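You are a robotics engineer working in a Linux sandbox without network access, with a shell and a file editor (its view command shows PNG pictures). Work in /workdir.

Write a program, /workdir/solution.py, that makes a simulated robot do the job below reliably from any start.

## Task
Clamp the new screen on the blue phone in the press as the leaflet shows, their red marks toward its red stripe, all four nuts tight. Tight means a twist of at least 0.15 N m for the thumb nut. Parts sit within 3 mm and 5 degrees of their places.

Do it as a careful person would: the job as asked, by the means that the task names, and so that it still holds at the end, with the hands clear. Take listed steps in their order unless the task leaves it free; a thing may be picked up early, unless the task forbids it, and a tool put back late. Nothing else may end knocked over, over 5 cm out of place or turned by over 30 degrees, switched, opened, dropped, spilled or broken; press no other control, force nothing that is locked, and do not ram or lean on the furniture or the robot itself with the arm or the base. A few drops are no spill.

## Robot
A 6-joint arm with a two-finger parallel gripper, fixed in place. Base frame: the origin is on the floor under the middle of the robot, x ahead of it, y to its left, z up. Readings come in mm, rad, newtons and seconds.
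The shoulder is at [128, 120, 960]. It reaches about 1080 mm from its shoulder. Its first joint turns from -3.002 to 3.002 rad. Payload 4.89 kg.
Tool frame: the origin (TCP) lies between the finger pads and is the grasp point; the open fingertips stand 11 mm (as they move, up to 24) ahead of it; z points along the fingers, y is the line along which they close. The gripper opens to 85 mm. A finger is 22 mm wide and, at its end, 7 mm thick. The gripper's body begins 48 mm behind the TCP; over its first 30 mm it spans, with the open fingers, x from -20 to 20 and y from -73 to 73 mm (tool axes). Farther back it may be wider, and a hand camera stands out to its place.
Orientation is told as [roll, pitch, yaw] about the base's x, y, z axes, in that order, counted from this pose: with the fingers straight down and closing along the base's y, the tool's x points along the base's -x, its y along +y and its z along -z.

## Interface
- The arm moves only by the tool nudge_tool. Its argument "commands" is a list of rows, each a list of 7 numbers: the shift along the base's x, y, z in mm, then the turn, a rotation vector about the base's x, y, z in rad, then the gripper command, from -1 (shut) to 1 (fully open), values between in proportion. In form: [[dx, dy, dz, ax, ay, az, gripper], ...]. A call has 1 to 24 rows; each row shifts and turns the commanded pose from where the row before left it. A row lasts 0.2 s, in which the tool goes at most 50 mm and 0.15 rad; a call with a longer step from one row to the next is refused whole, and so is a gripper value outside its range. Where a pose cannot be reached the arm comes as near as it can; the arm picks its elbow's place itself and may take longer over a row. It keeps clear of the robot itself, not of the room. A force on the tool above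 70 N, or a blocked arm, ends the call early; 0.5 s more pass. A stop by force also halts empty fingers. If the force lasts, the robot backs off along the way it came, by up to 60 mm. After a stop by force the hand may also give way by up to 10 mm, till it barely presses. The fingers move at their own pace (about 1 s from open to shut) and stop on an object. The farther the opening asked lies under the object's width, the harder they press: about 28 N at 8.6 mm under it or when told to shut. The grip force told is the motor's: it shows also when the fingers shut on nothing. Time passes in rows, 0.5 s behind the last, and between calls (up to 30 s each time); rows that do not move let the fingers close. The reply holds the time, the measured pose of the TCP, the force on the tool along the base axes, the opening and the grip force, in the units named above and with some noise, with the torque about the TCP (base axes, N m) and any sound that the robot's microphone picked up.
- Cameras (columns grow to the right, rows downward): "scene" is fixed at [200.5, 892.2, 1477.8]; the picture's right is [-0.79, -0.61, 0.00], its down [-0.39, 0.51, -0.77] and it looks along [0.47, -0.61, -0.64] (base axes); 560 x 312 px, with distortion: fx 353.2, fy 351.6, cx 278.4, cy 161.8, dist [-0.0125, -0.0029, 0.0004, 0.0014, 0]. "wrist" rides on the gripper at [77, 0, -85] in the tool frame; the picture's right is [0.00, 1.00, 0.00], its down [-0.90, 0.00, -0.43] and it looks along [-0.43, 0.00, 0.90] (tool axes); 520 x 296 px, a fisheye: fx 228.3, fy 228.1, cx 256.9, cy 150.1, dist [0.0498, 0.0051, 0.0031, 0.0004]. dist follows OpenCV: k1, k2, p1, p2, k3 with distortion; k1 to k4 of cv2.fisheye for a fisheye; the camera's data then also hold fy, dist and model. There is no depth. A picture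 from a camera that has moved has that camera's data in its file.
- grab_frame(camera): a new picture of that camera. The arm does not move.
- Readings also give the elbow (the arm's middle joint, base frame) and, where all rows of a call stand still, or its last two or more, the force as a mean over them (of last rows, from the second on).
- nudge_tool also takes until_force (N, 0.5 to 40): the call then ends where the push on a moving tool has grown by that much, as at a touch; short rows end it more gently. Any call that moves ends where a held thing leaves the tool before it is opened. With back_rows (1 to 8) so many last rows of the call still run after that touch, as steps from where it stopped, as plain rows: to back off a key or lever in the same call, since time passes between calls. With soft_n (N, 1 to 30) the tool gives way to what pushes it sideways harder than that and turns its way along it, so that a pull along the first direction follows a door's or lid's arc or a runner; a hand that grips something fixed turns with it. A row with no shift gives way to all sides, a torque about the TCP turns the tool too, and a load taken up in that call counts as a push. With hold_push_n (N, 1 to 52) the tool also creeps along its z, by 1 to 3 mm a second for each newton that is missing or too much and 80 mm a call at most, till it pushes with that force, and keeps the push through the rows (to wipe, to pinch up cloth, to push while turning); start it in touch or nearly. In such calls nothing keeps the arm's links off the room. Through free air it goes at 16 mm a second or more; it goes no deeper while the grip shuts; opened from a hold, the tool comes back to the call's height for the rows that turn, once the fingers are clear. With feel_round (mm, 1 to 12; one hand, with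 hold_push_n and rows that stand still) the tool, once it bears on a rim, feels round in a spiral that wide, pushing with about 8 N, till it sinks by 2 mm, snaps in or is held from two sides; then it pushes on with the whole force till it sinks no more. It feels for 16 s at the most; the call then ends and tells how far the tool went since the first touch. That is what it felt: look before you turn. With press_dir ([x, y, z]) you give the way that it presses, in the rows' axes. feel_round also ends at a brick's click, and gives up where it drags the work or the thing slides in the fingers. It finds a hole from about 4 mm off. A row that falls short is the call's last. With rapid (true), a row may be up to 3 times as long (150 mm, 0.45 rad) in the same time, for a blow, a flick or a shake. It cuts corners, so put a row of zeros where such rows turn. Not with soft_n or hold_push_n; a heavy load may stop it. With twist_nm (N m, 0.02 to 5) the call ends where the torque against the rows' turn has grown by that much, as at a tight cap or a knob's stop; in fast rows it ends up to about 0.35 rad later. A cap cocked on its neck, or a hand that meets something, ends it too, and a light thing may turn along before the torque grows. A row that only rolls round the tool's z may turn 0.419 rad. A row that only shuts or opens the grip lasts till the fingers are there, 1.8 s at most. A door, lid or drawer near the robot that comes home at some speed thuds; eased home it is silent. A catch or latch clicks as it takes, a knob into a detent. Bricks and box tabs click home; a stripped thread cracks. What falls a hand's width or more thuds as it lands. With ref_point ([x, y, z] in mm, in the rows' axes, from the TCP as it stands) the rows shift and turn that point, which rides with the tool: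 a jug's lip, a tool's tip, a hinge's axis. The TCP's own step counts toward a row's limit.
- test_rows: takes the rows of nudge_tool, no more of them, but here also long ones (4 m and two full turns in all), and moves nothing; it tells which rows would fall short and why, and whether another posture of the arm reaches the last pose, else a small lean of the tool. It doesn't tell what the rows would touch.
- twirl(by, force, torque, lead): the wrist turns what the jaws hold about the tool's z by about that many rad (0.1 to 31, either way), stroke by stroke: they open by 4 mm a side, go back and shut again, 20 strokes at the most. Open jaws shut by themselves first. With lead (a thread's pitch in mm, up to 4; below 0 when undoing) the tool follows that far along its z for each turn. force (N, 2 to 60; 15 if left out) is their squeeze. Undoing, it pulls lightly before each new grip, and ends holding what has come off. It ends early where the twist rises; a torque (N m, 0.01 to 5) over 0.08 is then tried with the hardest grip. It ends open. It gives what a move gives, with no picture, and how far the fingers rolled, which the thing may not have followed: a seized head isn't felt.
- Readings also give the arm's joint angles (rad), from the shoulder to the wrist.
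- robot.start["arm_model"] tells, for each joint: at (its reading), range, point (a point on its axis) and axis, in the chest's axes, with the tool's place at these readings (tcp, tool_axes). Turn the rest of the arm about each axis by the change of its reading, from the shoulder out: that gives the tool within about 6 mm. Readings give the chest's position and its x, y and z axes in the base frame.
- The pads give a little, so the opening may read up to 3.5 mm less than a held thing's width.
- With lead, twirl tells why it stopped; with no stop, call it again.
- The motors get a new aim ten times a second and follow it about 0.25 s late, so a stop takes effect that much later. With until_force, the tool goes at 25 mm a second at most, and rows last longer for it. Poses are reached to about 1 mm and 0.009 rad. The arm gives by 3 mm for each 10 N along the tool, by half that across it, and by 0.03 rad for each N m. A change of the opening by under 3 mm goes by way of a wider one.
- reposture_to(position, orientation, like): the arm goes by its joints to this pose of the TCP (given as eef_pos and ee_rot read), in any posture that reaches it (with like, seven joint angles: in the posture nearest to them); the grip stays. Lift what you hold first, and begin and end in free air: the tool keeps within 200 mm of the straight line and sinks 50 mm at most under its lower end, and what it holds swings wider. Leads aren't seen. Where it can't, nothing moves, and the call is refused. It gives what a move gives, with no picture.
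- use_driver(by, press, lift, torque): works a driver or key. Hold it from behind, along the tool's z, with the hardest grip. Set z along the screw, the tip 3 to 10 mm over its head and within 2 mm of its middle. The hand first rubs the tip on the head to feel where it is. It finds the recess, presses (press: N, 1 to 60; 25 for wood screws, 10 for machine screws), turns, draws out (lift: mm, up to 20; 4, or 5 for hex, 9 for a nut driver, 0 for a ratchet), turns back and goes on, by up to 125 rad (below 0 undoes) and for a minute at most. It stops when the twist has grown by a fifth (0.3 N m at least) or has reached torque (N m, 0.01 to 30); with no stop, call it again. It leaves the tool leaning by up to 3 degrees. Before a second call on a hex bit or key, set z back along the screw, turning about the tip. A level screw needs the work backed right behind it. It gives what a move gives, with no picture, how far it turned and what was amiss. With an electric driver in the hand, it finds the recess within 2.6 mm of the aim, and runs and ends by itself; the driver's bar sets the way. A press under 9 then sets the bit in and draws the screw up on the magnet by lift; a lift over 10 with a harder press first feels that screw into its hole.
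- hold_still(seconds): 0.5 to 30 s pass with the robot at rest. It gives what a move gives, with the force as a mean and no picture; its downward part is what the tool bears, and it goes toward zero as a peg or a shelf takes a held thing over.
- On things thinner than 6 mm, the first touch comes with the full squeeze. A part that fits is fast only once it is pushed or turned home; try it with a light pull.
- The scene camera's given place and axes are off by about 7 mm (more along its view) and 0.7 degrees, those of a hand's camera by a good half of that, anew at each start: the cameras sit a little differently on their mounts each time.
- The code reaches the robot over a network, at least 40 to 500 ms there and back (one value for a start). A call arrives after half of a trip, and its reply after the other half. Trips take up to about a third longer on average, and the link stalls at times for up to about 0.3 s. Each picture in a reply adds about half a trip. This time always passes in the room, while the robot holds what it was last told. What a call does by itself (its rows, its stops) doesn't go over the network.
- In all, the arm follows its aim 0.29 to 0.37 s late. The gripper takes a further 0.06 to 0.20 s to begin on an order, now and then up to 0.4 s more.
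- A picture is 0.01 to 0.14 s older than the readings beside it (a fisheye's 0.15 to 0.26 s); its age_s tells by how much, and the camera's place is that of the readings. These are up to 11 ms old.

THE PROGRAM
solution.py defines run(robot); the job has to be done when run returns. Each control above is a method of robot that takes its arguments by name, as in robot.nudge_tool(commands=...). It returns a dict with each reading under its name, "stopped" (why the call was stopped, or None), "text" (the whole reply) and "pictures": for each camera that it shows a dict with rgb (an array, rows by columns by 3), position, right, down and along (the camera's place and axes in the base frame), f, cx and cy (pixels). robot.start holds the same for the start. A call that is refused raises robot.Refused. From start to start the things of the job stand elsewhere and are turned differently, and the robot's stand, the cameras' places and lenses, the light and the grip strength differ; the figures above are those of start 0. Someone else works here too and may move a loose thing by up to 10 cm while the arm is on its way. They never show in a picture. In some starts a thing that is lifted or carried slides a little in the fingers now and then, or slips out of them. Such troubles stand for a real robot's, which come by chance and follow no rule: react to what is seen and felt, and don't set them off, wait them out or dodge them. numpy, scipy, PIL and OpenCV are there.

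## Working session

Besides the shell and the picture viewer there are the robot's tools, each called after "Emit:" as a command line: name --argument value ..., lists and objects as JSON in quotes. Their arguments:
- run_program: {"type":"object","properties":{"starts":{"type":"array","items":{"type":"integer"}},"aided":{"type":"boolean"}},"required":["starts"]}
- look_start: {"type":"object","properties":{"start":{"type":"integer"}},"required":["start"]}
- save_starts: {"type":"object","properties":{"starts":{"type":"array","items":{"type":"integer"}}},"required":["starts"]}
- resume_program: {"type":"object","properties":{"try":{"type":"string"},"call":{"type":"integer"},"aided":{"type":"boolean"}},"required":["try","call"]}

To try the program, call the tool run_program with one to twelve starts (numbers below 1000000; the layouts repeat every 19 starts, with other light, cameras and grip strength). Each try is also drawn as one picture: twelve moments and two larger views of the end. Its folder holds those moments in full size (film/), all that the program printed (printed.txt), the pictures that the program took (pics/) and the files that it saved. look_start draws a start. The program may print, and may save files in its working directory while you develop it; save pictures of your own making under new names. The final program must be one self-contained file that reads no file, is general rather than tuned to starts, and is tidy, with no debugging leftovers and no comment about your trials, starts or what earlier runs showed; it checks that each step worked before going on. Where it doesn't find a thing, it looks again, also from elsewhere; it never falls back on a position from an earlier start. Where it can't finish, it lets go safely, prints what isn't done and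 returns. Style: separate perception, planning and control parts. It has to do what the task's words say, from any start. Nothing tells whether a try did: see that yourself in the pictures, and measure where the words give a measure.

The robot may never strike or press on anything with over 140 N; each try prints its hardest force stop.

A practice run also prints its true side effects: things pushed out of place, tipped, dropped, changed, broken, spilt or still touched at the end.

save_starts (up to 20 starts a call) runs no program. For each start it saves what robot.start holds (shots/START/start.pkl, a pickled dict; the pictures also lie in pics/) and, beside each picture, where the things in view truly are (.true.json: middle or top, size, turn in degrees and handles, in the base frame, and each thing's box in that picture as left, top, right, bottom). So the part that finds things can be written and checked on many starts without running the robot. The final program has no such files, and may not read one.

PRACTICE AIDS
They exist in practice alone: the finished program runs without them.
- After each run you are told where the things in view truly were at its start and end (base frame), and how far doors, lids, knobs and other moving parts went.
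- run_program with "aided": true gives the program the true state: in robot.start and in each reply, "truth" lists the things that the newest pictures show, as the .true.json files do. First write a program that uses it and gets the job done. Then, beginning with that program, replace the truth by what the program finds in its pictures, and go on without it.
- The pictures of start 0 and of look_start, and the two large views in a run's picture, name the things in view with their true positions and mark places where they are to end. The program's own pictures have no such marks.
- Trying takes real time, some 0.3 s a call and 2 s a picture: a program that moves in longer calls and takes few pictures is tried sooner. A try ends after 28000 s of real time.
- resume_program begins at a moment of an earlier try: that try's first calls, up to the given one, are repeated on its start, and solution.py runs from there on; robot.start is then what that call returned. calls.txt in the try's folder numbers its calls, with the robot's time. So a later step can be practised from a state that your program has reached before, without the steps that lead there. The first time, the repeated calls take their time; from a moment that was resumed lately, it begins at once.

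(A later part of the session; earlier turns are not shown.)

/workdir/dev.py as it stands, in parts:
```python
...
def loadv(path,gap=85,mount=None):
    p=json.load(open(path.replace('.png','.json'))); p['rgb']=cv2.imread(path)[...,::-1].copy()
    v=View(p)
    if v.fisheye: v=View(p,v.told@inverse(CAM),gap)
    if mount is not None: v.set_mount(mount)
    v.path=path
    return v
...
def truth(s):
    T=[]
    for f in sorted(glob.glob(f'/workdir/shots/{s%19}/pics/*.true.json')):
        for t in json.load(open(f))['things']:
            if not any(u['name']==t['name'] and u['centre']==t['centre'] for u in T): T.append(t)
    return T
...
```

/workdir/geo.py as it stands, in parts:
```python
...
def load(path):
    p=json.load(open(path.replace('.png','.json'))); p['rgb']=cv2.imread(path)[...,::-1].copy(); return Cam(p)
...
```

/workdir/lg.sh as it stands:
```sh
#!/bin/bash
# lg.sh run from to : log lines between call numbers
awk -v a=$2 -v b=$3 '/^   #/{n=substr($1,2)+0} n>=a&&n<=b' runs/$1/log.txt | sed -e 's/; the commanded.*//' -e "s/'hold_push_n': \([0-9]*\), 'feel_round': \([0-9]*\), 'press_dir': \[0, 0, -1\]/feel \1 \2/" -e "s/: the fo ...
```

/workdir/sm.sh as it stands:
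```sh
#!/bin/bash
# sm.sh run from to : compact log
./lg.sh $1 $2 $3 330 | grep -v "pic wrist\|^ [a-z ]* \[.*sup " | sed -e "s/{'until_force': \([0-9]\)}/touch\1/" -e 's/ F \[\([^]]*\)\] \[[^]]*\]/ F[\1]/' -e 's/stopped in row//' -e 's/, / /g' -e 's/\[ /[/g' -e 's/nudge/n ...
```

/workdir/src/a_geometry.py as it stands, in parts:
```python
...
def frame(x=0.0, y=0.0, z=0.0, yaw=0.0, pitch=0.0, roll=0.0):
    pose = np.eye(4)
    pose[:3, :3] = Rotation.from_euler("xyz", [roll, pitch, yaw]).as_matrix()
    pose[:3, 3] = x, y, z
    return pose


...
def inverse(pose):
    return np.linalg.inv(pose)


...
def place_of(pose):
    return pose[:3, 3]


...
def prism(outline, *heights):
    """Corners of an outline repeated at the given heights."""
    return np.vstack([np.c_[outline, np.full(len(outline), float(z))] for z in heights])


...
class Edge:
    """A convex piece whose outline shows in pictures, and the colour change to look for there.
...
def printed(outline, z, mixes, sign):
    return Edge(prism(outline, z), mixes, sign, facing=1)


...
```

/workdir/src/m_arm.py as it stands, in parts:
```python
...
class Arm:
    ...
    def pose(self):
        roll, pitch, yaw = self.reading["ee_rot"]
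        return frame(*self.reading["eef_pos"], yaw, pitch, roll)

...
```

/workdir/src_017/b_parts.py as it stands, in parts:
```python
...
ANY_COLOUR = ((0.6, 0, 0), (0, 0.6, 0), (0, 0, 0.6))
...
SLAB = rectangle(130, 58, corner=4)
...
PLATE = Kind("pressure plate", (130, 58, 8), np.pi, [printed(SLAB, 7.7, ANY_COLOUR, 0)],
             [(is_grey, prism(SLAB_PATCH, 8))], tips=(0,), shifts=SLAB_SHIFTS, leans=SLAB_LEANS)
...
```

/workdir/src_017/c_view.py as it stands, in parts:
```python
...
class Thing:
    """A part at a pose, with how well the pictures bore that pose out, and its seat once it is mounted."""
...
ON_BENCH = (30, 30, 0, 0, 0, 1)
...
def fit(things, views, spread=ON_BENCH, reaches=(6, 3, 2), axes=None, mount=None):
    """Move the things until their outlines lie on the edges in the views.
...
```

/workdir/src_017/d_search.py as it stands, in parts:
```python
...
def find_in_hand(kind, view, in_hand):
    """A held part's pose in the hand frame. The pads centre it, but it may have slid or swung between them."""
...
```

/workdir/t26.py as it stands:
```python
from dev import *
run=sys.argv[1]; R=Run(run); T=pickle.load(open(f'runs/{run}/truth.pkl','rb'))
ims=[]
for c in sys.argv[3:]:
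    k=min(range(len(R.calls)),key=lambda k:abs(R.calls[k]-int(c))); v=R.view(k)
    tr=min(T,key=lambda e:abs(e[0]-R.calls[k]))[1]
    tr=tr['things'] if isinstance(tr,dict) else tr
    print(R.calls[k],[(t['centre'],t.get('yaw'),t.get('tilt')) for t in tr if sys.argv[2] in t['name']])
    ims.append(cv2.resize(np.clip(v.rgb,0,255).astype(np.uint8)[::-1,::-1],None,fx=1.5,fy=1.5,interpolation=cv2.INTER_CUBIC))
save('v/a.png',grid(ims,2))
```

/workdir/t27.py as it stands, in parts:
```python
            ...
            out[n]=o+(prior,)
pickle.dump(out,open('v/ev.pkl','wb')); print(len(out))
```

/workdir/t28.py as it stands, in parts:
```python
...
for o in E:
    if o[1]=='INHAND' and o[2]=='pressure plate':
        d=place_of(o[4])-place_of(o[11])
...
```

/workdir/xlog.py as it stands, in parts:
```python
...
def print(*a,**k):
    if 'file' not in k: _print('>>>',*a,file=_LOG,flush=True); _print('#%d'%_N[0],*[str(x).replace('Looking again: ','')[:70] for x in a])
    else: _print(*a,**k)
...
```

View /workdir/v/a.png

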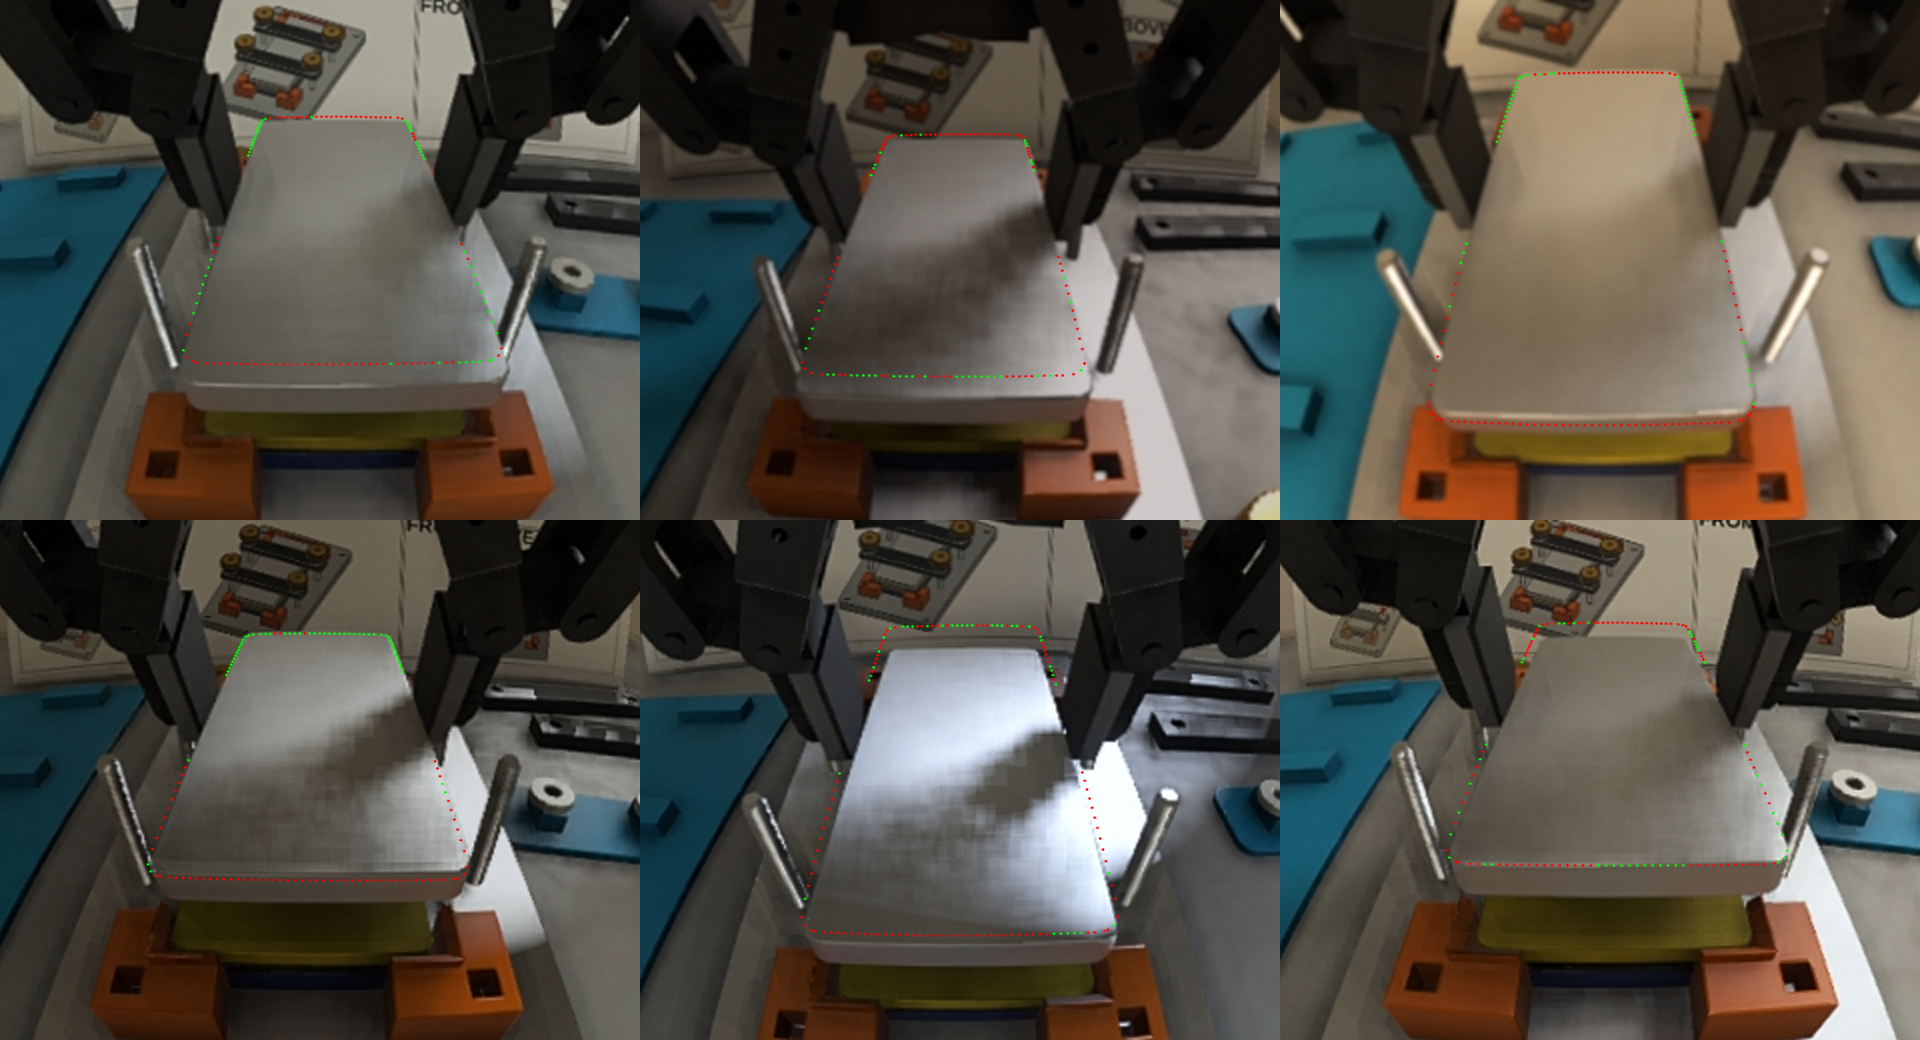

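```bash
cd /workdir && export OMP_NUM_THREADS=1 OPENBLAS_NUM_THREADS=1 && cat > t29.py <<'E'
from dev import *
E=pickle.load(open('v/ev.pkl','rb'))
P2=replace(PLATE,edges=[printed(SLAB,7.7,ANY_COLOUR,0),Edge(prism(SLAB,0.3,7.7),ANY_COLOUR)])
def e(p): return np.degrees(Rotation.from_matrix(p[:3,:3]).as_euler('xyz'))
ims=[]
for o in E:
    if o[2]!='pressure plate': continue
    v=loadv(o[7],o[8],o[9])
    if o[1]=='INHAND':
        s=''
        for K in (PLATE,P2):
            r=find_in_hand(K,v,o[11]); d=place_of(r.pose)-place_of(o[11])
            s+=' | %5.1f %5.1f p%4.1f s%.2f'%(d[0],d[2],e(r.pose@inverse(o[11]))[1],r.support)
        print('\n',o[0],s,end='')
    else:
        s=''
        for K in (PLATE,P2):
            t=Thing(K,o[10]@frame(z=15)); r=replace(t); fit([r],[v],ON_BENCH,(6,3,2),axes=np.eye(4)); d=place_of(r.pose)-place_of(t.pose)
            s+=' | %5.1f %5.1f s%.2f'%(d[0],d[1],r.support)
        print('  V',s,end='')
E
python3 t29.py
```

```text
 014_start41  |  -0.9  -0.4 p 0.6 s0.88 |  -0.6  -1.1 p 0.4 s0.74  V  |  -0.0  -1.6 s1.00 |   0.0  -1.6 s0.89
 014_start42  |  -0.5   0.0 p-0.1 s0.88 |  -1.0   0.5 p-0.2 s0.86  V  |   0.0   0.8 s0.95 |   0.1   0.8 s0.88
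 014_start43  |  -1.1  -0.6 p-0.0 s0.82 |  -2.4  -2.2 p-3.0 s0.87  V  |   1.0  -0.3 s0.99 |   1.0  -0.3 s0.95
 014_start44  |  -2.8   0.0 p 0.3 s0.95 |  -3.1   0.6 p 0.3 s0.95  V  |   0.1   0.0 s0.96 |   0.1   0.0 s0.87
 014_start45  |  -1.4   0.2 p-0.5 s0.95 |  -1.4   0.3 p-0.5 s0.84  V  |  -0.3  -0.4 s0.96 |   0.1  -0.4 s0.95
 014_start46  |  -4.1   1.5 p-0.5 s0.83 |  -4.0   1.4 p-0.4 s0.88  V  |  -0.4  -0.4 s1.00 |  -0.3  -0.4 s0.95
 014_start47  |  -4.6   1.7 p 0.3 s0.91 |  -5.4   2.4 p 0.1 s0.84  V  |   1.2  -1.0 s0.95 |   1.2  -1.0 s0.90
 014_start49  |  -0.3  -0.0 p 0.3 s0.93 |  -0.4   0.1 p 0.4 s0.74  V  |  -3.1  -1.7 s0.96 |  -3.3  -1.7 s0.91
 014_start50  |  -1.1  -0.9 p-0.1 s0.89 |  -1.0  -1.0 p-0.1 s0.81  V  |  -1.0  -1.0 s0.97 |  -0.7  -1.1 s0.97
 014_start51  |  -1.5  -0.1 p 0.3 s0.86 |  -1.0  -0.7 p 0.2 s0.76  V  |  -0.3   0.3 s1.00 |  -0.2   0.3 s0.96
 014_start52  |  -2.5   0.3 p-0.4 s0.80 |  -2.6   0.7 p-0.2 s0.83  V  |   0.2  -0.3 s0.96 |   0.2  -0.3 s0.95
 015_start56  |  -0.8   0.8 p 0.1 s0.93 |  -0.8   1.0 p 0.1 s0.94
 015_start57  |  -0.1  -0.6 p-1.1 s0.92 |   0.4  -0.7 p-0.8 s0.84  V  |  -0.9  -0.5 s0.66 |  -0.9  -0.5 s0.55
 015_start58  |  -0.6  -1.4 p-0.4 s0.89 |  -1.2   0.1 p-0.1 s0.88  V  |   1.3   0.2 s0.97 |   1.5   0.2 s0.96
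 015_start59  |  -1.3  -0.7 p 0.4 s0.96 |  -2.6  -0.3 p-0.4 s0.84  V  |  -2.1  -0.1 s0.83 |  -2.0  -0.1 s0.74
 015_start60  |  -0.5  -0.4 p 0.0 s0.95 |   0.9  -1.8 p 0.2 s0.94  V  |  -1.5  -0.3 s1.00 |  -1.4  -0.3 s0.95
 017_start61  |  -0.6   0.3 p-0.4 s0.98 |  -0.6   0.4 p-0.3 s0.88  V  |   0.4  -0.4 s0.99 |   0.7  -0.3 s0.99
 017_start62  |   1.0   0.1 p-0.2 s0.89 |   1.2  -0.1 p-0.2 s0.89  V  |  -0.8  -0.4 s0.91 |  -0.7  -0.4 s0.92
 017_start63  |   0.2   0.1 p 0.1 s0.99 |   0.2   0.1 p 0.1 s0.99  V  |   0.6   0.9 s1.00 |   0.6   0.9 s1.00
 017_start64  |  -1.5  -0.3 p-0.3 s0.90 |  -0.1  -0.8 p 0.2 s0.87  V  |  -0.2   0.7 s1.00 |   0.1   0.7 s0.99
 017_start65  |   0.6   0.1 p-0.2 s0.86 |   0.9  -0.1 p-0.1 s0.87  V  |  -0.6  -0.9 s0.97 |  -0.7  -0.9 s0.97
 017_start67  |  -1.5   1.3 p 0.0 s0.93 |  -1.3   1.1 p-0.0 s0.93  V  |   0.1   0.5 s1.00 |   0.1   0.5 s1.00
 017_start68  |  -1.2   1.5 p-1.0 s0.89 |  -1.2  -0.1 p-0.0 s0.95  V  |   0.8   0.9 s1.00 |   0.9   0.9 s0.88
 017_start69  |  -0.5  -0.2 p-0.7 s0.89 |   0.4  -0.1 p 0.2 s0.92  V  |   0.5   1.0 s0.64 |   0.7   1.0 s0.67
 017_start70  |  -1.4  -0.3 p-0.5 s0.95 |  -0.2  -1.3 p-0.2 s0.92  V  |   0.3   0.9 s0.99 |   0.7   1.0 s0.96
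 017_start71  |  -0.8  -4.2 p 0.0 s0.77 |   0.1  -5.7 p 5.1 s0.71  V  |   3.5  -0.7 s0.87 |   3.6  -0.7 s0.87
 017_start71  |  -1.2   0.7 p-0.1 s0.90 |  -1.1   1.0 p-0.0 s0.84  V  |   0.3  -0.5 s0.99 |   0.4  -0.5 s0.99
 017_start72  |  -0.5  -0.2 p-0.1 s0.97 |  -0.6  -0.2 p-0.1 s0.97  V  |   0.9   0.4 s0.97 |   1.1   0.4 s0.93
 019_start73  |  -0.5  -0.2 p-0.2 s0.92 |  -0.4  -0.2 p-0.2 s0.93  V  |   0.6   0.4 s1.00 |   0.7   0.4 s0.98
 019_start74  |  -1.7   0.5 p 0.1 s0.92 |  -1.7   0.5 p 0.1 s0.78  V  |   0.1  -0.7 s1.00 |   0.4  -0.7 s1.00
 019_start75  |  -0.3  -0.1 p-0.0 s0.87 |  -0.1  -0.3 p 0.0 s0.90  V  |   0.9  -0.4 s0.98 |   1.1  -0.4 s0.98
 019_start76  |  -0.3  -0.5 p 0.3 s0.91 |  -0.8  -0.8 p-0.1 s0.85  V  |   0.5  -0.2 s0.90 |   0.5  -0.2 s0.82
 019_start77  |  -0.2  -0.0 p-0.3 s0.86 |   0.0  -0.2 p-0.3 s0.91  V  |   0.2   0.7 s0.99 |   0.3   0.7 s0.95
 019_start78  |  -0.2  -0.3 p-0.3 s0.79 |  -0.1  -0.1 p-0.2 s0.78  V  |   0.9  -0.3 s1.00 |   0.8  -0.3 s0.98
 019_start79  |  -1.8   0.3 p-0.1 s1.00 |  -1.9   0.4 p-0.1 s1.00  V  |   0.5  -0.4 s1.00 |   0.5  -0.4 s1.00
 019_start80  |  -1.0  -0.7 p 0.0 s0.87 |  -1.9  -0.3 p-0.3 s0.90  V  |  -0.1  -0.1 s1.00 |   0.0  -0.1 s1.00
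 019_start81  |  -0.5   0.3 p-0.5 s0.91 |  -0.5   0.5 p-0.5 s0.93  V  |   0.8   0.4 s0.98 |   1.3   0.4 s0.93
 019_start83  |   0.5  -0.5 p-0.3 s0.97 |   0.6  -0.5 p-0.3 s0.81  V  |  -0.6   0.8 s1.00 |  -0.5   0.8 s0.98
 019_start84  |  -6.2   0.1 p 1.2 s0.83 |  -1.2  -3.0 p 2.3 s0.84  V  |  -1.9  -0.3 s0.73 |  -0.9  -0.3 s0.67
```

```bash
cd /workdir && export OMP_NUM_THREADS=1 OPENBLAS_NUM_THREADS=1 && cat runs/019_start75/printed.txt | tr '\n' ';' | cut -c1-1500; echo; cat > t30.py <<'E'
import pickle,sys
T=pickle.load(open(f'runs/{sys.argv[1]}/truth.pkl','rb')); last={}
lo,hi=int(sys.argv[3]),int(sys.argv[4])
for c,tr in T:
    tr=tr['things'] if isinstance(tr,dict) else tr
    for t in tr:
        if any(s in t['name'] for s in sys.argv[2].split(',')):
            key=(t['name'],tuple(round(x/3) for x in t['centre']))
            if key not in last and lo<=c<=hi: print(c,t['name'],t['centre'],t['yaw'],t.get('tilt'))
            last[key]=c
E
python3 t30.py 019_start75 bar,washer 400 1100
```

```text
#137 no corner stop can be taken;#410 DROP washer;#412 the washer isn't in the fingers;#517 the washer isn't where it was;#575 DROP washer;#577 the washer isn't in the fingers;#639 DROP washer;#641 the washer isn't in the fingers;#691 no washer can be taken;#747 no washer can be taken;#808 the fingers came down on something;#864 a fallen washer has been set down;#924 DROP washer;#926 the washer isn't in the fingers;#991 a fallen washer has been set down;#1073 DROP thumb nut;#1075 the thumb nut isn't in the fingers;#1136 a fallen thumb nut has been set down;#1194 DROP thumb nut;#1196 the thumb nut isn't in the fingers;#1264 a fallen thumb nut has been set down;#1324 DROP thumb nut;#1326 the thumb nut isn't in the fingers;#1439 Not done: tightening a thumb nut, tightening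 a thumb nut, tightening a;

401 clamp bar [847.0, 356.0, 780.0] 90.0 0
401 nylon washer [788.0, 403.0, 786.0] -83.0 0
418 nylon washer [893.0, 269.0, 742.0] -81.0 0
476 nylon washer [788.0, 307.0, 810.0] -84.0 1
487 nylon washer [788.0, 307.0, 786.0] -83.0 0
500 nylon washer [847.0, 307.0, 810.0] -83.0 2
514 clamp bar [848.0, 356.0, 780.0] 90.0 0
514 nylon washer [848.0, 307.0, 786.0] -84.0 0
517 nylon washer [892.0, 175.0, 742.0] -80.0 0
583 nylon washer [869.0, 292.0, 754.0] -53.0 0
647 clamp bar [848.0, 356.0, 787.0] 90.0 11
647 nylon washer [867.0, 291.0, 754.0] -54.0 0
647 nylon washer [788.0, 308.0, 786.0] -82.0 0
647 nylon washer [848.0, 312.0, 802.0] -85.0 11
754 clamp bar [856.0, 355.0, 780.0] 100.0 0
754 clamp bar [787.0, 355.0, 780.0] 90.0 0
754 nylon washer [864.0, 314.0, 786.0] -77.0 0
754 nylon washer [787.0, 403.0, 786.0] -83.0 0
870 clamp bar [857.0, 355.0, 780.0] 100.0 0
932 nylon washer [813.0, 269.0, 745.0] -126.0 20
997 nylon washer [808.0, 244.0, 754.0] -46.0 0
1054 nylon washer [848.0, 403.0, 810.0] -76.0 0
1063 nylon washer [848.0, 403.0, 786.0] -70.0 0
```

```bash
cd /workdir && export OMP_NUM_THREADS=1 OPENBLAS_NUM_THREADS=1 && ./sm.sh 019_start75 600 648 190 | grep -v "^ #.* n[0-9]* t .* 0\.[01] $" ; ./sm.sh 019_start75 685 705 190; python3 t26.py 019_start75 bar 629 647 680 754
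```

```text
FALLEN 110 washer [868.43 291.39 752.06] rpy [0. 0 0.18] sup 0.72r | washer [803.3 331.81 776.2 ] rpy [111.16 1.06 -91.12] sup 0.61
FALLEN 15 washer [868.3 291.23 752.06] rpy [0. 0 -1.33] sup 0.78r
STOCK press [817.52 354.83 752.06] [0. 0 0.04] leaflet [955.52 354.92 740.06] [0. 0 0.04]
PLAN ('washer [868.3 291.23 752.06] rpy [0. 0 -1.33] sup 0.78 seen 1.00' 'grasp' ([1.4  -5.23 24.42]) ([0.  -13.  103.67]) 'w' 18 'cost 13' 'seat' ([30. 48. 32.]))
TRACK washer [867.91 291.52 752.06] rpy [0. 0 -1.33] sup 0.84 seen 1.00 moved [-0.39 0.3 0 ] 0.0
 #632 n4 touch6 t 1029.2 [869.9 285.0 784.8] [0. -12.89 103.42] F[-0.7 0.1 -0.3] gap 26.2 0.2 
SETTLE [869.19 286.26 783.48] [0. -13. 103.67]
 #636 n4 touch4 t 1034.0 [868.7 286.8 776.7] [0. -12.89 103.88] F[-0.3 0.4 0.5] gap 25.9 0.0 
 #637 n1 t 1035.4 [868.7 286.8 776.8] [0. -12.89 103.88] F[0.19 0.04 0.37] gap 16.6 29.5 
 #638 n3 {'until_force': 20} t 1036.8 [868.8 286.0 792.3] [0. -12.89 103.88] F[0.0 -1.0 0.4] gap 16.6 29.8 
 #639 n2 t 1038.6 [868.3 286.8 828.3] [0. -13.01 103.88] F[-0.3 -0.4 0.1] gap 16.6 29.7 
DROP washer at [48.88 -56.71 54.07]
>>> Looking again: the washer isn't in the fingers
 #686 n8 t 1139.5 [790.0 424.8 828.6] [-24.92 -0.23 0.11] F[0.6 0.5 -0.4] gap 84.7 0.0 
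 #689 n17 t 1145.5 [833.3 452.1 836.2] [0.11 0 89.9 ] F[0.3 -0.6 -0.5] gap 85.0 0.1 
FALLEN 15 washer [1087.33 593.28 786.28] rpy [22.51 -19.2 -138.15] sup 0.86 | washer [1094.07 565.34 783.43] rpy [46.85 -13.52 -115.55] sup 0.77 | washer [1099.9 578.24 775.55] rpy [42.61 -1
STOCK press [817.52 354.83 752.06] [0. 0 0.04] leaflet [955.52 354.92 740.06] [0. 0 0.04]
PLAN None
DRAG None
>>> Looking again: no washer can be taken
 #692 n1 t 1157.9 [834.0 452.8 842.4] [-0.11 0 89.9 ] F[0.0 -0.1 -0.3] gap 85.0 0.1 
 #693 n24 t 1163.9 [706.7 397.9 940.6] [0.17 0.17 -68.81] F[0.3 -0.1 -0.1] gap 85.0 0.1 
 #694 n1 t 1165.0 [706.7 398.0 940.5] [0.06 0.17 -68.7 ] F[0.17 -0.21 0.48] gap 85.0 0.1 
 #695 n5 t 1166.8 [714.5 587.7 939.8] [0. -0.11 -68.7 ] F[0.1 0.2 -0.3] gap 85.0 0.0 
 #698 n3 t 1169.9 [782.9 493.2 941.6] [0. 0.23 -68.7 ] F[0.1 -0.6 -1.1] gap 85.0 0.0 
 #701 n4 t 1174.0 [829.6 356.8 942.3] [0.11 0 -68.7 ] F[-0.5 -0.4 -0.1] gap 85.0 0.0 
 #704 n4 t 1178.1 [709.6 396.4 942.0] [0. 0 -68.81] F[-0.3 -0.2 -0.3] gap 85.0 0.0 
630 [([848.0, 356.0, 780.0], 90.0, 0), ([788.0, 355.0, 780.0], 90.0, 0)]
647 [([848.0, 356.0, 787.0], 90.0, 11), ([788.0, 355.0, 780.0], 90.0, 0)]
682 [([848.0, 356.0, 787.0], 90.0, 11), ([788.0, 355.0, 780.0], 90.0, 0)]
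754 [([856.0, 355.0, 780.0], 100.0, 0), ([787.0, 355.0, 780.0], 90.0, 0)]
```

View /workdir/v/a.png

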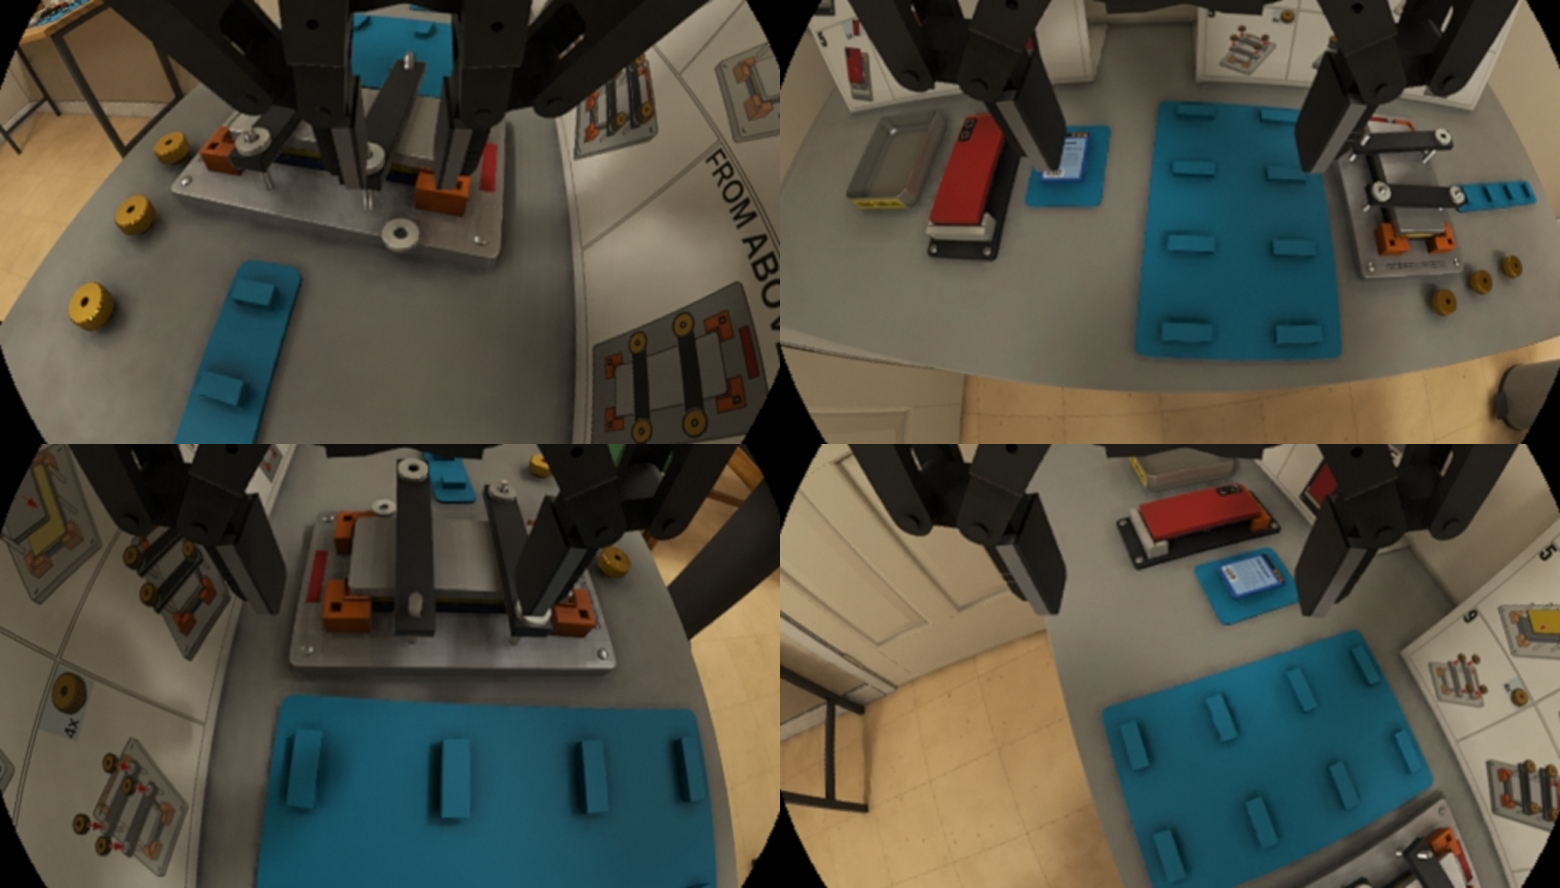

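```bash
cd /workdir && export OMP_NUM_THREADS=1 OPENBLAS_NUM_THREADS=1 && cat runs/019_start82/printed.txt | tr '\n' ';' | cut -c1-900; echo; python3 t30.py 019_start82 screen 0 1100; grep -n "^PLAN.*screen\|FALLEN" runs/019_start82/log.txt | cut -c1-210 | head -30
```

```text
#125 the corner stop isn't in the fingers;#275 DROP new screen;#277 the new screen isn't in the fingers;#341 the new screen isn't in the fingers;#402 the new screen isn't in the fingers;#462 the new screen isn't in the fingers;#525 the new screen isn't in the fingers;#585 the new screen isn't in the fingers;#644 the new screen isn't in the fingers;#703 the new screen isn't in the fingers;#767 the new screen isn't in the fingers;#832 the new screen isn't in the fingers;#894 the new screen isn't in the fingers;#952 the new screen isn't in the fingers;#1018 the new screen isn't in the fingers;#1084 a fallen new screen has been set down;#1084 GIVEUP a new screen couldn't be mounted;#1084 Stopped: a new screen couldn't be mounted;#1086 Not done: mounting a new screen, mounting a rubber pad, mounting a pre;

2 new screen [685.0, 636.0, 753.0] -90.0 0
283 new screen [739.0, 486.0, 751.0] -89.0 10
409 new screen [739.0, 490.0, 751.0] -88.0 9
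469 new screen [739.0, 494.0, 750.0] -89.0 9
531 new screen [739.0, 493.0, 750.0] -89.0 9
773 new screen [740.0, 490.0, 750.0] -93.0 9
162:FALLEN 110 corner stop [662.26 179.63 758.82] rpy [180.   -15.   -77.53] sup 0.79r
171:FALLEN 15 corner stop [662.39 178.36 739.81] rpy [   0.      0.   -165.38] sup 0.88r
290:PLAN ('new screen [686.05 636.69 751.81] rpy [0.   0.   0.02] sup 0.89 seen 1.00', 'grasp', array([ 0.  ,  0.  , 16.01]), array([0.  , 0.  , 0.02]), 'w', 58, 'cost 0', 'seat', array([0., 0., 8.]))
336:FALLEN 110 new screen [739.86 486.5  749.64] rpy [-10.3    0.72   0.49] sup 0.93
346:FALLEN 15 new screen [739.78 486.46 749.82] rpy [-10.35   0.65   0.49] sup 0.93
366:PLAN ('new screen [739.78 486.46 749.82] rpy [-10.35   0.65   0.49] sup 0.93 seen 1.00', 'grasp', array([18.8 , -0.  , 18.09]), array([-10.35,   0.  ,   0.6 ]), 'w', 58, 'cost 56', 'seat', None)
410:FALLEN 110 new screen [739.81 487.56 749.72] rpy [-9.96  0.71  0.76] sup 0.95 | new screen [893.64 491.09 776.42] rpy [58.19 -6.28 95.43] sup 0.63
420:FALLEN 15 new screen [739.71 487.49 750.23] rpy [-9.9   0.64  0.77] sup 0.91
440:PLAN ('new screen [739.71 487.49 750.23] rpy [-9.9   0.64  0.77] sup 0.91 seen 1.00', 'grasp', array([18.81, -0.  , 18.09]), array([-9.9 ,  0.  ,  0.88]), 'w', 58, 'cost 56', 'seat', None)
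480:FALLEN 110 new screen [740.18 490.09 749.23] rpy [-9.67  0.99  1.59] sup 0.94 | new screen [887.31 382.2  752.62] rpy [-18.89   0.99 -88.83] sup 0.61
490:FALLEN 15 new screen [740.01 489.91 749.64] rpy [-9.5   0.84  1.54] sup 0.92
510:PLAN ('new screen [740.01 489.91 749.64] rpy [-9.5   0.84  1.54] sup 0.92 seen 1.00', 'grasp', array([18.75,  0.  , 18.11]), array([-9.5 ,  0.  ,  1.68]), 'w', 58, 'cost 56', 'seat', None)
549:FALLEN 110 new screen [740.07 494.04 748.51] rpy [-9.1   0.23  0.63] sup 0.92
559:FALLEN 15 new screen [740.09 493.89 748.84] rpy [-8.94  0.22  0.59] sup 0.89
579:PLAN ('new screen [740.09 493.89 748.84] rpy [-8.94  0.22  0.59] sup 0.89 seen 1.00', 'grasp', array([-36.07,   0.  ,  18.01]), array([-8.94,  0.  ,  0.62]), 'w', 58, 'cost 58', 'seat', None)
620:FALLEN 110 new screen [740.19 493.74 748.78] rpy [-8.84  0.3   0.56] sup 0.91
630:FALLEN 15 new screen [740.2  493.75 748.76] rpy [-9.06  0.38  0.6 ] sup 0.90
650:PLAN ('new screen [740.2  493.75 748.76] rpy [-9.06  0.38  0.6 ] sup 0.90 seen 1.00', 'grasp', array([-48.11,  -0.  ,  18.01]), array([-9.06,  0.  ,  0.66]), 'w', 58, 'cost 63', 'seat', None)
689:FALLEN 110 new screen [740.44 492.93 748.66] rpy [-9.54  0.28 -0.38] sup 0.94 | new screen [596.41 395.3  765.16] rpy [-58.34   0.52  90.21] sup 0.60
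699:FALLEN 15 new screen [740.39 492.84 748.92] rpy [-9.16  0.1  -0.41] sup 0.89
719:PLAN ('new screen [740.39 492.84 748.92] rpy [-9.16  0.1  -0.41] sup 0.89 seen 1.00', 'grasp', array([-55.03,  -0.  ,  18.  ]), array([-9.16,  0.  , -0.39]), 'w', 58, 'cost 70', 'seat', None)
757:FALLEN 110 new screen [740.25 492.23 748.92] rpy [-8.83 -0.02 -0.95] sup 0.92
767:FALLEN 15 new screen [740.28 492.19 748.92] rpy [-9.18 -0.04 -1.01] sup 0.92
787:PLAN ('new screen [740.28 492.19 748.92] rpy [-9.18 -0.04 -1.01] sup 0.92 seen 1.00', 'grasp', array([-42.99,   0.  ,  18.01]), array([-9.18,  0.  , -1.01]), 'w', 58, 'cost 65', 'seat', None)
825:FALLEN 110 new screen [740.14 491.13 749.26] rpy [-8.86 -0.2  -2.02] sup 0.91
835:FALLEN 15 new screen [740.2  491.08 749.31] rpy [-8.99 -0.22 -1.98] sup 0.91
855:PLAN ('new screen [740.2  491.08 749.31] rpy [-8.99 -0.22 -1.98] sup 0.91 seen 1.00', 'grasp', array([-54.93,   0.  ,  18.04]), array([-8.99,  0.  , -2.02]), 'w', 58, 'cost 70', 'seat', None)
898:FALLEN 110 new screen [741.32 490.68 748.65] rpy [-8.96 -0.35 -2.53] sup 0.94 | new screen [596.31 395.56 764.33] rpy [-57.99   0.57  90.27] sup 0.61
908:FALLEN 15 new screen [741.14 490.34 749.41] rpy [-8.92 -0.28 -2.53] sup 0.91
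928:PLAN ('new screen [741.14 490.34 749.41] rpy [-8.92 -0.28 -2.53] sup 0.91 seen 1.00', 'grasp', array([-47.92,  -0.  ,  18.01]), array([-8.92,  0.  , -2.57]), 'w', 58, 'cost 63', 'seat', None)
```

```bash
cd /workdir && export OMP_NUM_THREADS=1 OPENBLAS_NUM_THREADS=1 && cat runs/019_start78/printed.txt | tr '\n' ';' | cut -c1-1500; echo; python3 t30.py 019_start78 washer,bar 380 1500
```

```text
#332 DROP washer;#334 the washer isn't in the fingers;#381 DROP washer;#383 the washer isn't in the fingers;#468 DROP washer;#470 the washer isn't in the fingers;#529 DROP washer;#531 the washer isn't in the fingers;#595 the washer isn't where it was;#650 the washer isn't where it was;#703 the washer isn't where it was;#798 stopped in row 4: the force on the tool changed by as much as was aske;#869 stopped in row 4: the force on the tool changed by as much as was aske;#920 no washer can be taken;#986 the washer isn't where it was;#1079 the washer isn't where it was;#1135 no washer can be taken;#1199 the washer isn't where it was;#1255 the washer isn't where it was;#1305 no washer can be taken;#1400 the washer isn't where it was;#1455 the washer isn't where it was;#1505 no washer can be taken;#1505 GIVEUP a washer couldn't be mounted;#1505 Stopped: a washer couldn't be mounted;#1507 Not done: mounting a washer, mounting a washer, mounting a thumb nut, ;

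389 nylon washer [772.0, 119.0, 746.0] 81.0 180
447 nylon washer [797.0, 404.0, 809.0] -90.0 1
457 nylon washer [798.0, 403.0, 786.0] -89.0 0
476 nylon washer [831.0, 301.0, 754.0] -24.0 180
537 nylon washer [868.0, 208.0, 748.0] 7.0 90
1141 nylon washer [845.0, 301.0, 754.0] -24.0 180
```

```bash
cd /workdir && export OMP_NUM_THREADS=1 OPENBLAS_NUM_THREADS=1 && ./sm.sh 019_start82 329 342 190;  ./sm.sh 019_start82 515 526 190; ./sm.sh 019_start82 1064 1080 190; python3 t26.py 019_start82 screen 332 516 575 1070
```

```text
TRACK new screen [739.83 486.19 749.82] rpy [-10.35 0.65 0.52] sup 0.98 seen 1.00 moved [0.04 -0.26 0 ] 0.0
 #330 n1 t 609.9 [760.4 490.7 796.4] [-10.43 -0.11 0.52] F[-0.3 0.2 0.5] gap 66.3 0.0 
 #331 n4 touch6 t 611.6 [759.1 490.5 773.9] [-10.43 -0.11 0.52] F[-0.7 -0.3 0.4] gap 66.3 0.1 
SETTLE [758.8 489.62 774.4 ] [-10.35 0 0.64]
 #332 n1 t 612.7 [759.0 490.5 773.9] [-10.43 -0.11 0.52] F[-0.11 -0.29 0.04] gap 66.3 0.0 
 #333 n1 t 613.8 [759.2 488.9 774.6] [-10.43 -0.11 0.52] F[-0.1 -0.6 0.2] gap 66.3 0.1 
 #334 n1 t 614.9 [759.7 490.3 775.1] [-10.08 0.29 0.97] F[0.6 -0.4 -0.4] gap 66.3 0.1 
 #335 n1 t 616.0 [758.0 489.6 773.6] [-10.43 -0.11 0.46] F[-0.5 -0.1 0.4] gap 66.3 0.1 
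 #336 n1 t 617.1 [759.4 489.2 774.0] [-10.43 -0.11 0.46] F[0.2 0.1 0.5] gap 66.3 0.0 
 #337 n1 t 618.2 [759.9 490.0 774.9] [-10.08 0.29 0.97] F[0.1 0.1 0.3] gap 66.3 0.1 
 #338 n1 t 619.3 [759.3 490.1 773.8] [-10.43 0 0.57] F[-0.4 -1.1 0.5] gap 66.3 0.1 
 #339 n4 touch4 t 621.0 [758.2 490.4 767.8] [-10.31 0 0.57] F[-0.2 -0.9 0.9] gap 66.3 0.3 
 #340 n1 t 622.5 [758.7 491.5 772.8] [-10.03 -0.11 0.52] F[0.13 2.23 7.2] gap 45.8 4.2 
 #341 n1 t 625.2 [758.5 491.6 773.3] [-10.03 -0.11 0.52] F[-0.12 0.03 0.2] gap 66.5 0.1 
>>> Looking again: the new screen isn't in the fingers
 #342 n7 t 627.5 [758.2 489.3 803.3] [-10.43 0.11 0.52] F[0.0 -0.7 -0.5] gap 66.5 0.1 
TRACK new screen [740.62 493.81 748.84] rpy [-8.94 0.22 0.47] sup 0.90 seen 1.00 moved [0.54 -0.07 0 ] -0.1
 #516 n1 t 1067.5 [704.8 494.9 797.2] [-9.22 -0.11 0.69] F[-0.3 0.2 -0.5] gap 66.3 0.1 
 #517 n4 touch6 t 1069.2 [704.3 495.4 776.2] [-9.22 -0.11 0.69] F[-0.4 -0.4 0.2] gap 66.3 0.1 
SETTLE [704.61 496.32 773.76] [-8.94 0 0.5 ]
 #518 n1 t 1070.3 [704.2 495.4 776.4] [-9.22 -0.11 0.69] F[-0.09 -0.13 -0.09] gap 66.3 0.1 
 #519 n1 t 1071.4 [704.4 496.5 775.0] [-9.17 -0.11 0.17] F[-0.7 -0.3 0.3] gap 66.3 0.1 
 #520 n1 t 1072.5 [704.2 496.0 773.0] [-8.71 -0.29 0.69] F[-0.3 -0.5 1.1] gap 66.3 0.0 
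 #521 n1 t 1073.6 [705.2 495.6 772.8] [-8.88 0.29 0.17] F[0.5 0.5 0.2] gap 66.3 0.1 
 #522 n1 t 1074.7 [704.5 496.3 774.0] [-9.22 -0.11 0.69] F[-0.6 0.8 0.5] gap 66.3 0.1 
 #523 n4 touch4 t 1076.4 [703.9 495.3 767.8] [-9.22 -0.11 0.69] F[-0.8 -0.7 -0.4] gap 66.3 0.1 
 #524 n1 t 1078.1 [704.6 496.1 772.3] [-9. -0.23 0.69] F[-0.52 0.93 4.99] gap 44.6 2.4 
 #525 n1 t 1080.0 [704.6 496.2 772.6] [-8.88 -0.23 0.69] F[-0.15 -0.02 0.16] gap 66.4 0.0 
>>> Looking again: the new screen isn't in the fingers
 #526 n7 t 1082.3 [705.1 495.8 803.1] [-8.88 -0.23 0.69] F[0.3 -0.3 0.3] gap 66.4 0.0 
 #1065 n17 t 2422.8 [743.0 514.2 840.6] [0.17 -0.11 89.9 ] F[0.2 -0.2 0.5] gap 85.4 0.0 
FALLEN 15 new screen [741.47 489.2 749.6 ] rpy [-9.01 -0.49 -3.8 ] sup 0.94
STOCK press [769.06 405.19 751.81] [0. 0 -0.01] leaflet [910.06 403.17 739.81] [0. 0 -0.01]
PLAN ('new screen [741.47 489.2 749.6 ] rpy [-9.01 -0.49 -3.8 ] sup 0.94 seen 1.00' 'grasp' ([-44.22 0  19. ]) ([-9.17 -10.86 -2.13]) 'w' 58 'cost 74' 'seat' None)
 #1068 n17 t 2458.9 [698.3 494.6 814.1] [-9. -10.89 -2.12] F[0.0 0.5 0.7] gap 66.5 0.0 
TRACK new screen [741.74 489.32 749.6 ] rpy [-9.01 -0.49 -3.77] sup 0.93 seen 1.00 moved [0.26 0.13 0 ] 0.0
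 #1071 n1 t 2461.8 [698.3 493.5 798.1] [-9. -10.89 -2.01] F[0.4 -0.4 -0.2] gap 66.5 0.1 
 #1072 n4 touch6 t 2463.6 [698.7 495.0 775.4] [-9. -10.89 -2.01] F[-0.5 -1.0 1.0] gap 66.5 0.1 
SETTLE [697.65 495.21 774.99] [-9.17 -10.86 -2.11]
 #1073 n1 t 2464.7 [698.7 495.0 775.6] [-9. -10.89 -2.01] F[0.04 0.07 0.03] gap 66.5 0.0 
 #1074 n1 t 2465.8 [697.6 495.2 775.7] [-9. -10.89 -2.01] F[0.6 0.8 0.1] gap 66.5 0.0 
 #1075 n1 t 2466.9 [697.7 495.3 774.6] [-9. -10.89 -2.01] F[0.0 0.7 -0.3] gap 66.5 0.0 
 #1076 n4 touch4 t 2468.6 [697.8 495.0 768.4] [-9. -10.89 -2.01] F[-0.9 1.3 1.0] gap 66.5 0.1 
 #1077 n1 t 2470.3 [697.6 496.2 770.3] [-9.17 -10.71 -2.41] F[0.14 1.84 4.3] gap 57.7 43.2 
 #1078 n3 {'until_force': 20} t 2471.8 [698.2 495.7 783.2] [-9.28 -10.6 -2.18] F[0.4 0.9 0.3] gap 57.7 43.1 
ASIDE (([641.11 636.55 773.36]) ([0.  -11.  0.03]) 'left 0')
 #1079 n2 t 2473.5 [699.3 495.3 818.7] [-9.28 -10.71 -2.29] F[-0.7 0.3 -0.4] gap 57.7 42.9 
 #1080 n8 t 2476.2 [641.9 637.2 792.6] [0. -11. 0.] F[0.5 0.7 0.0] gap 57.7 43.2 
329 [([739.0, 486.0, 751.0], -89.0, 10)]
515 [([739.0, 494.0, 750.0], -89.0, 9)]
574 [([739.0, 493.0, 750.0], -89.0, 9)]
1070 [([741.0, 489.0, 750.0], -94.0, 9)]
```

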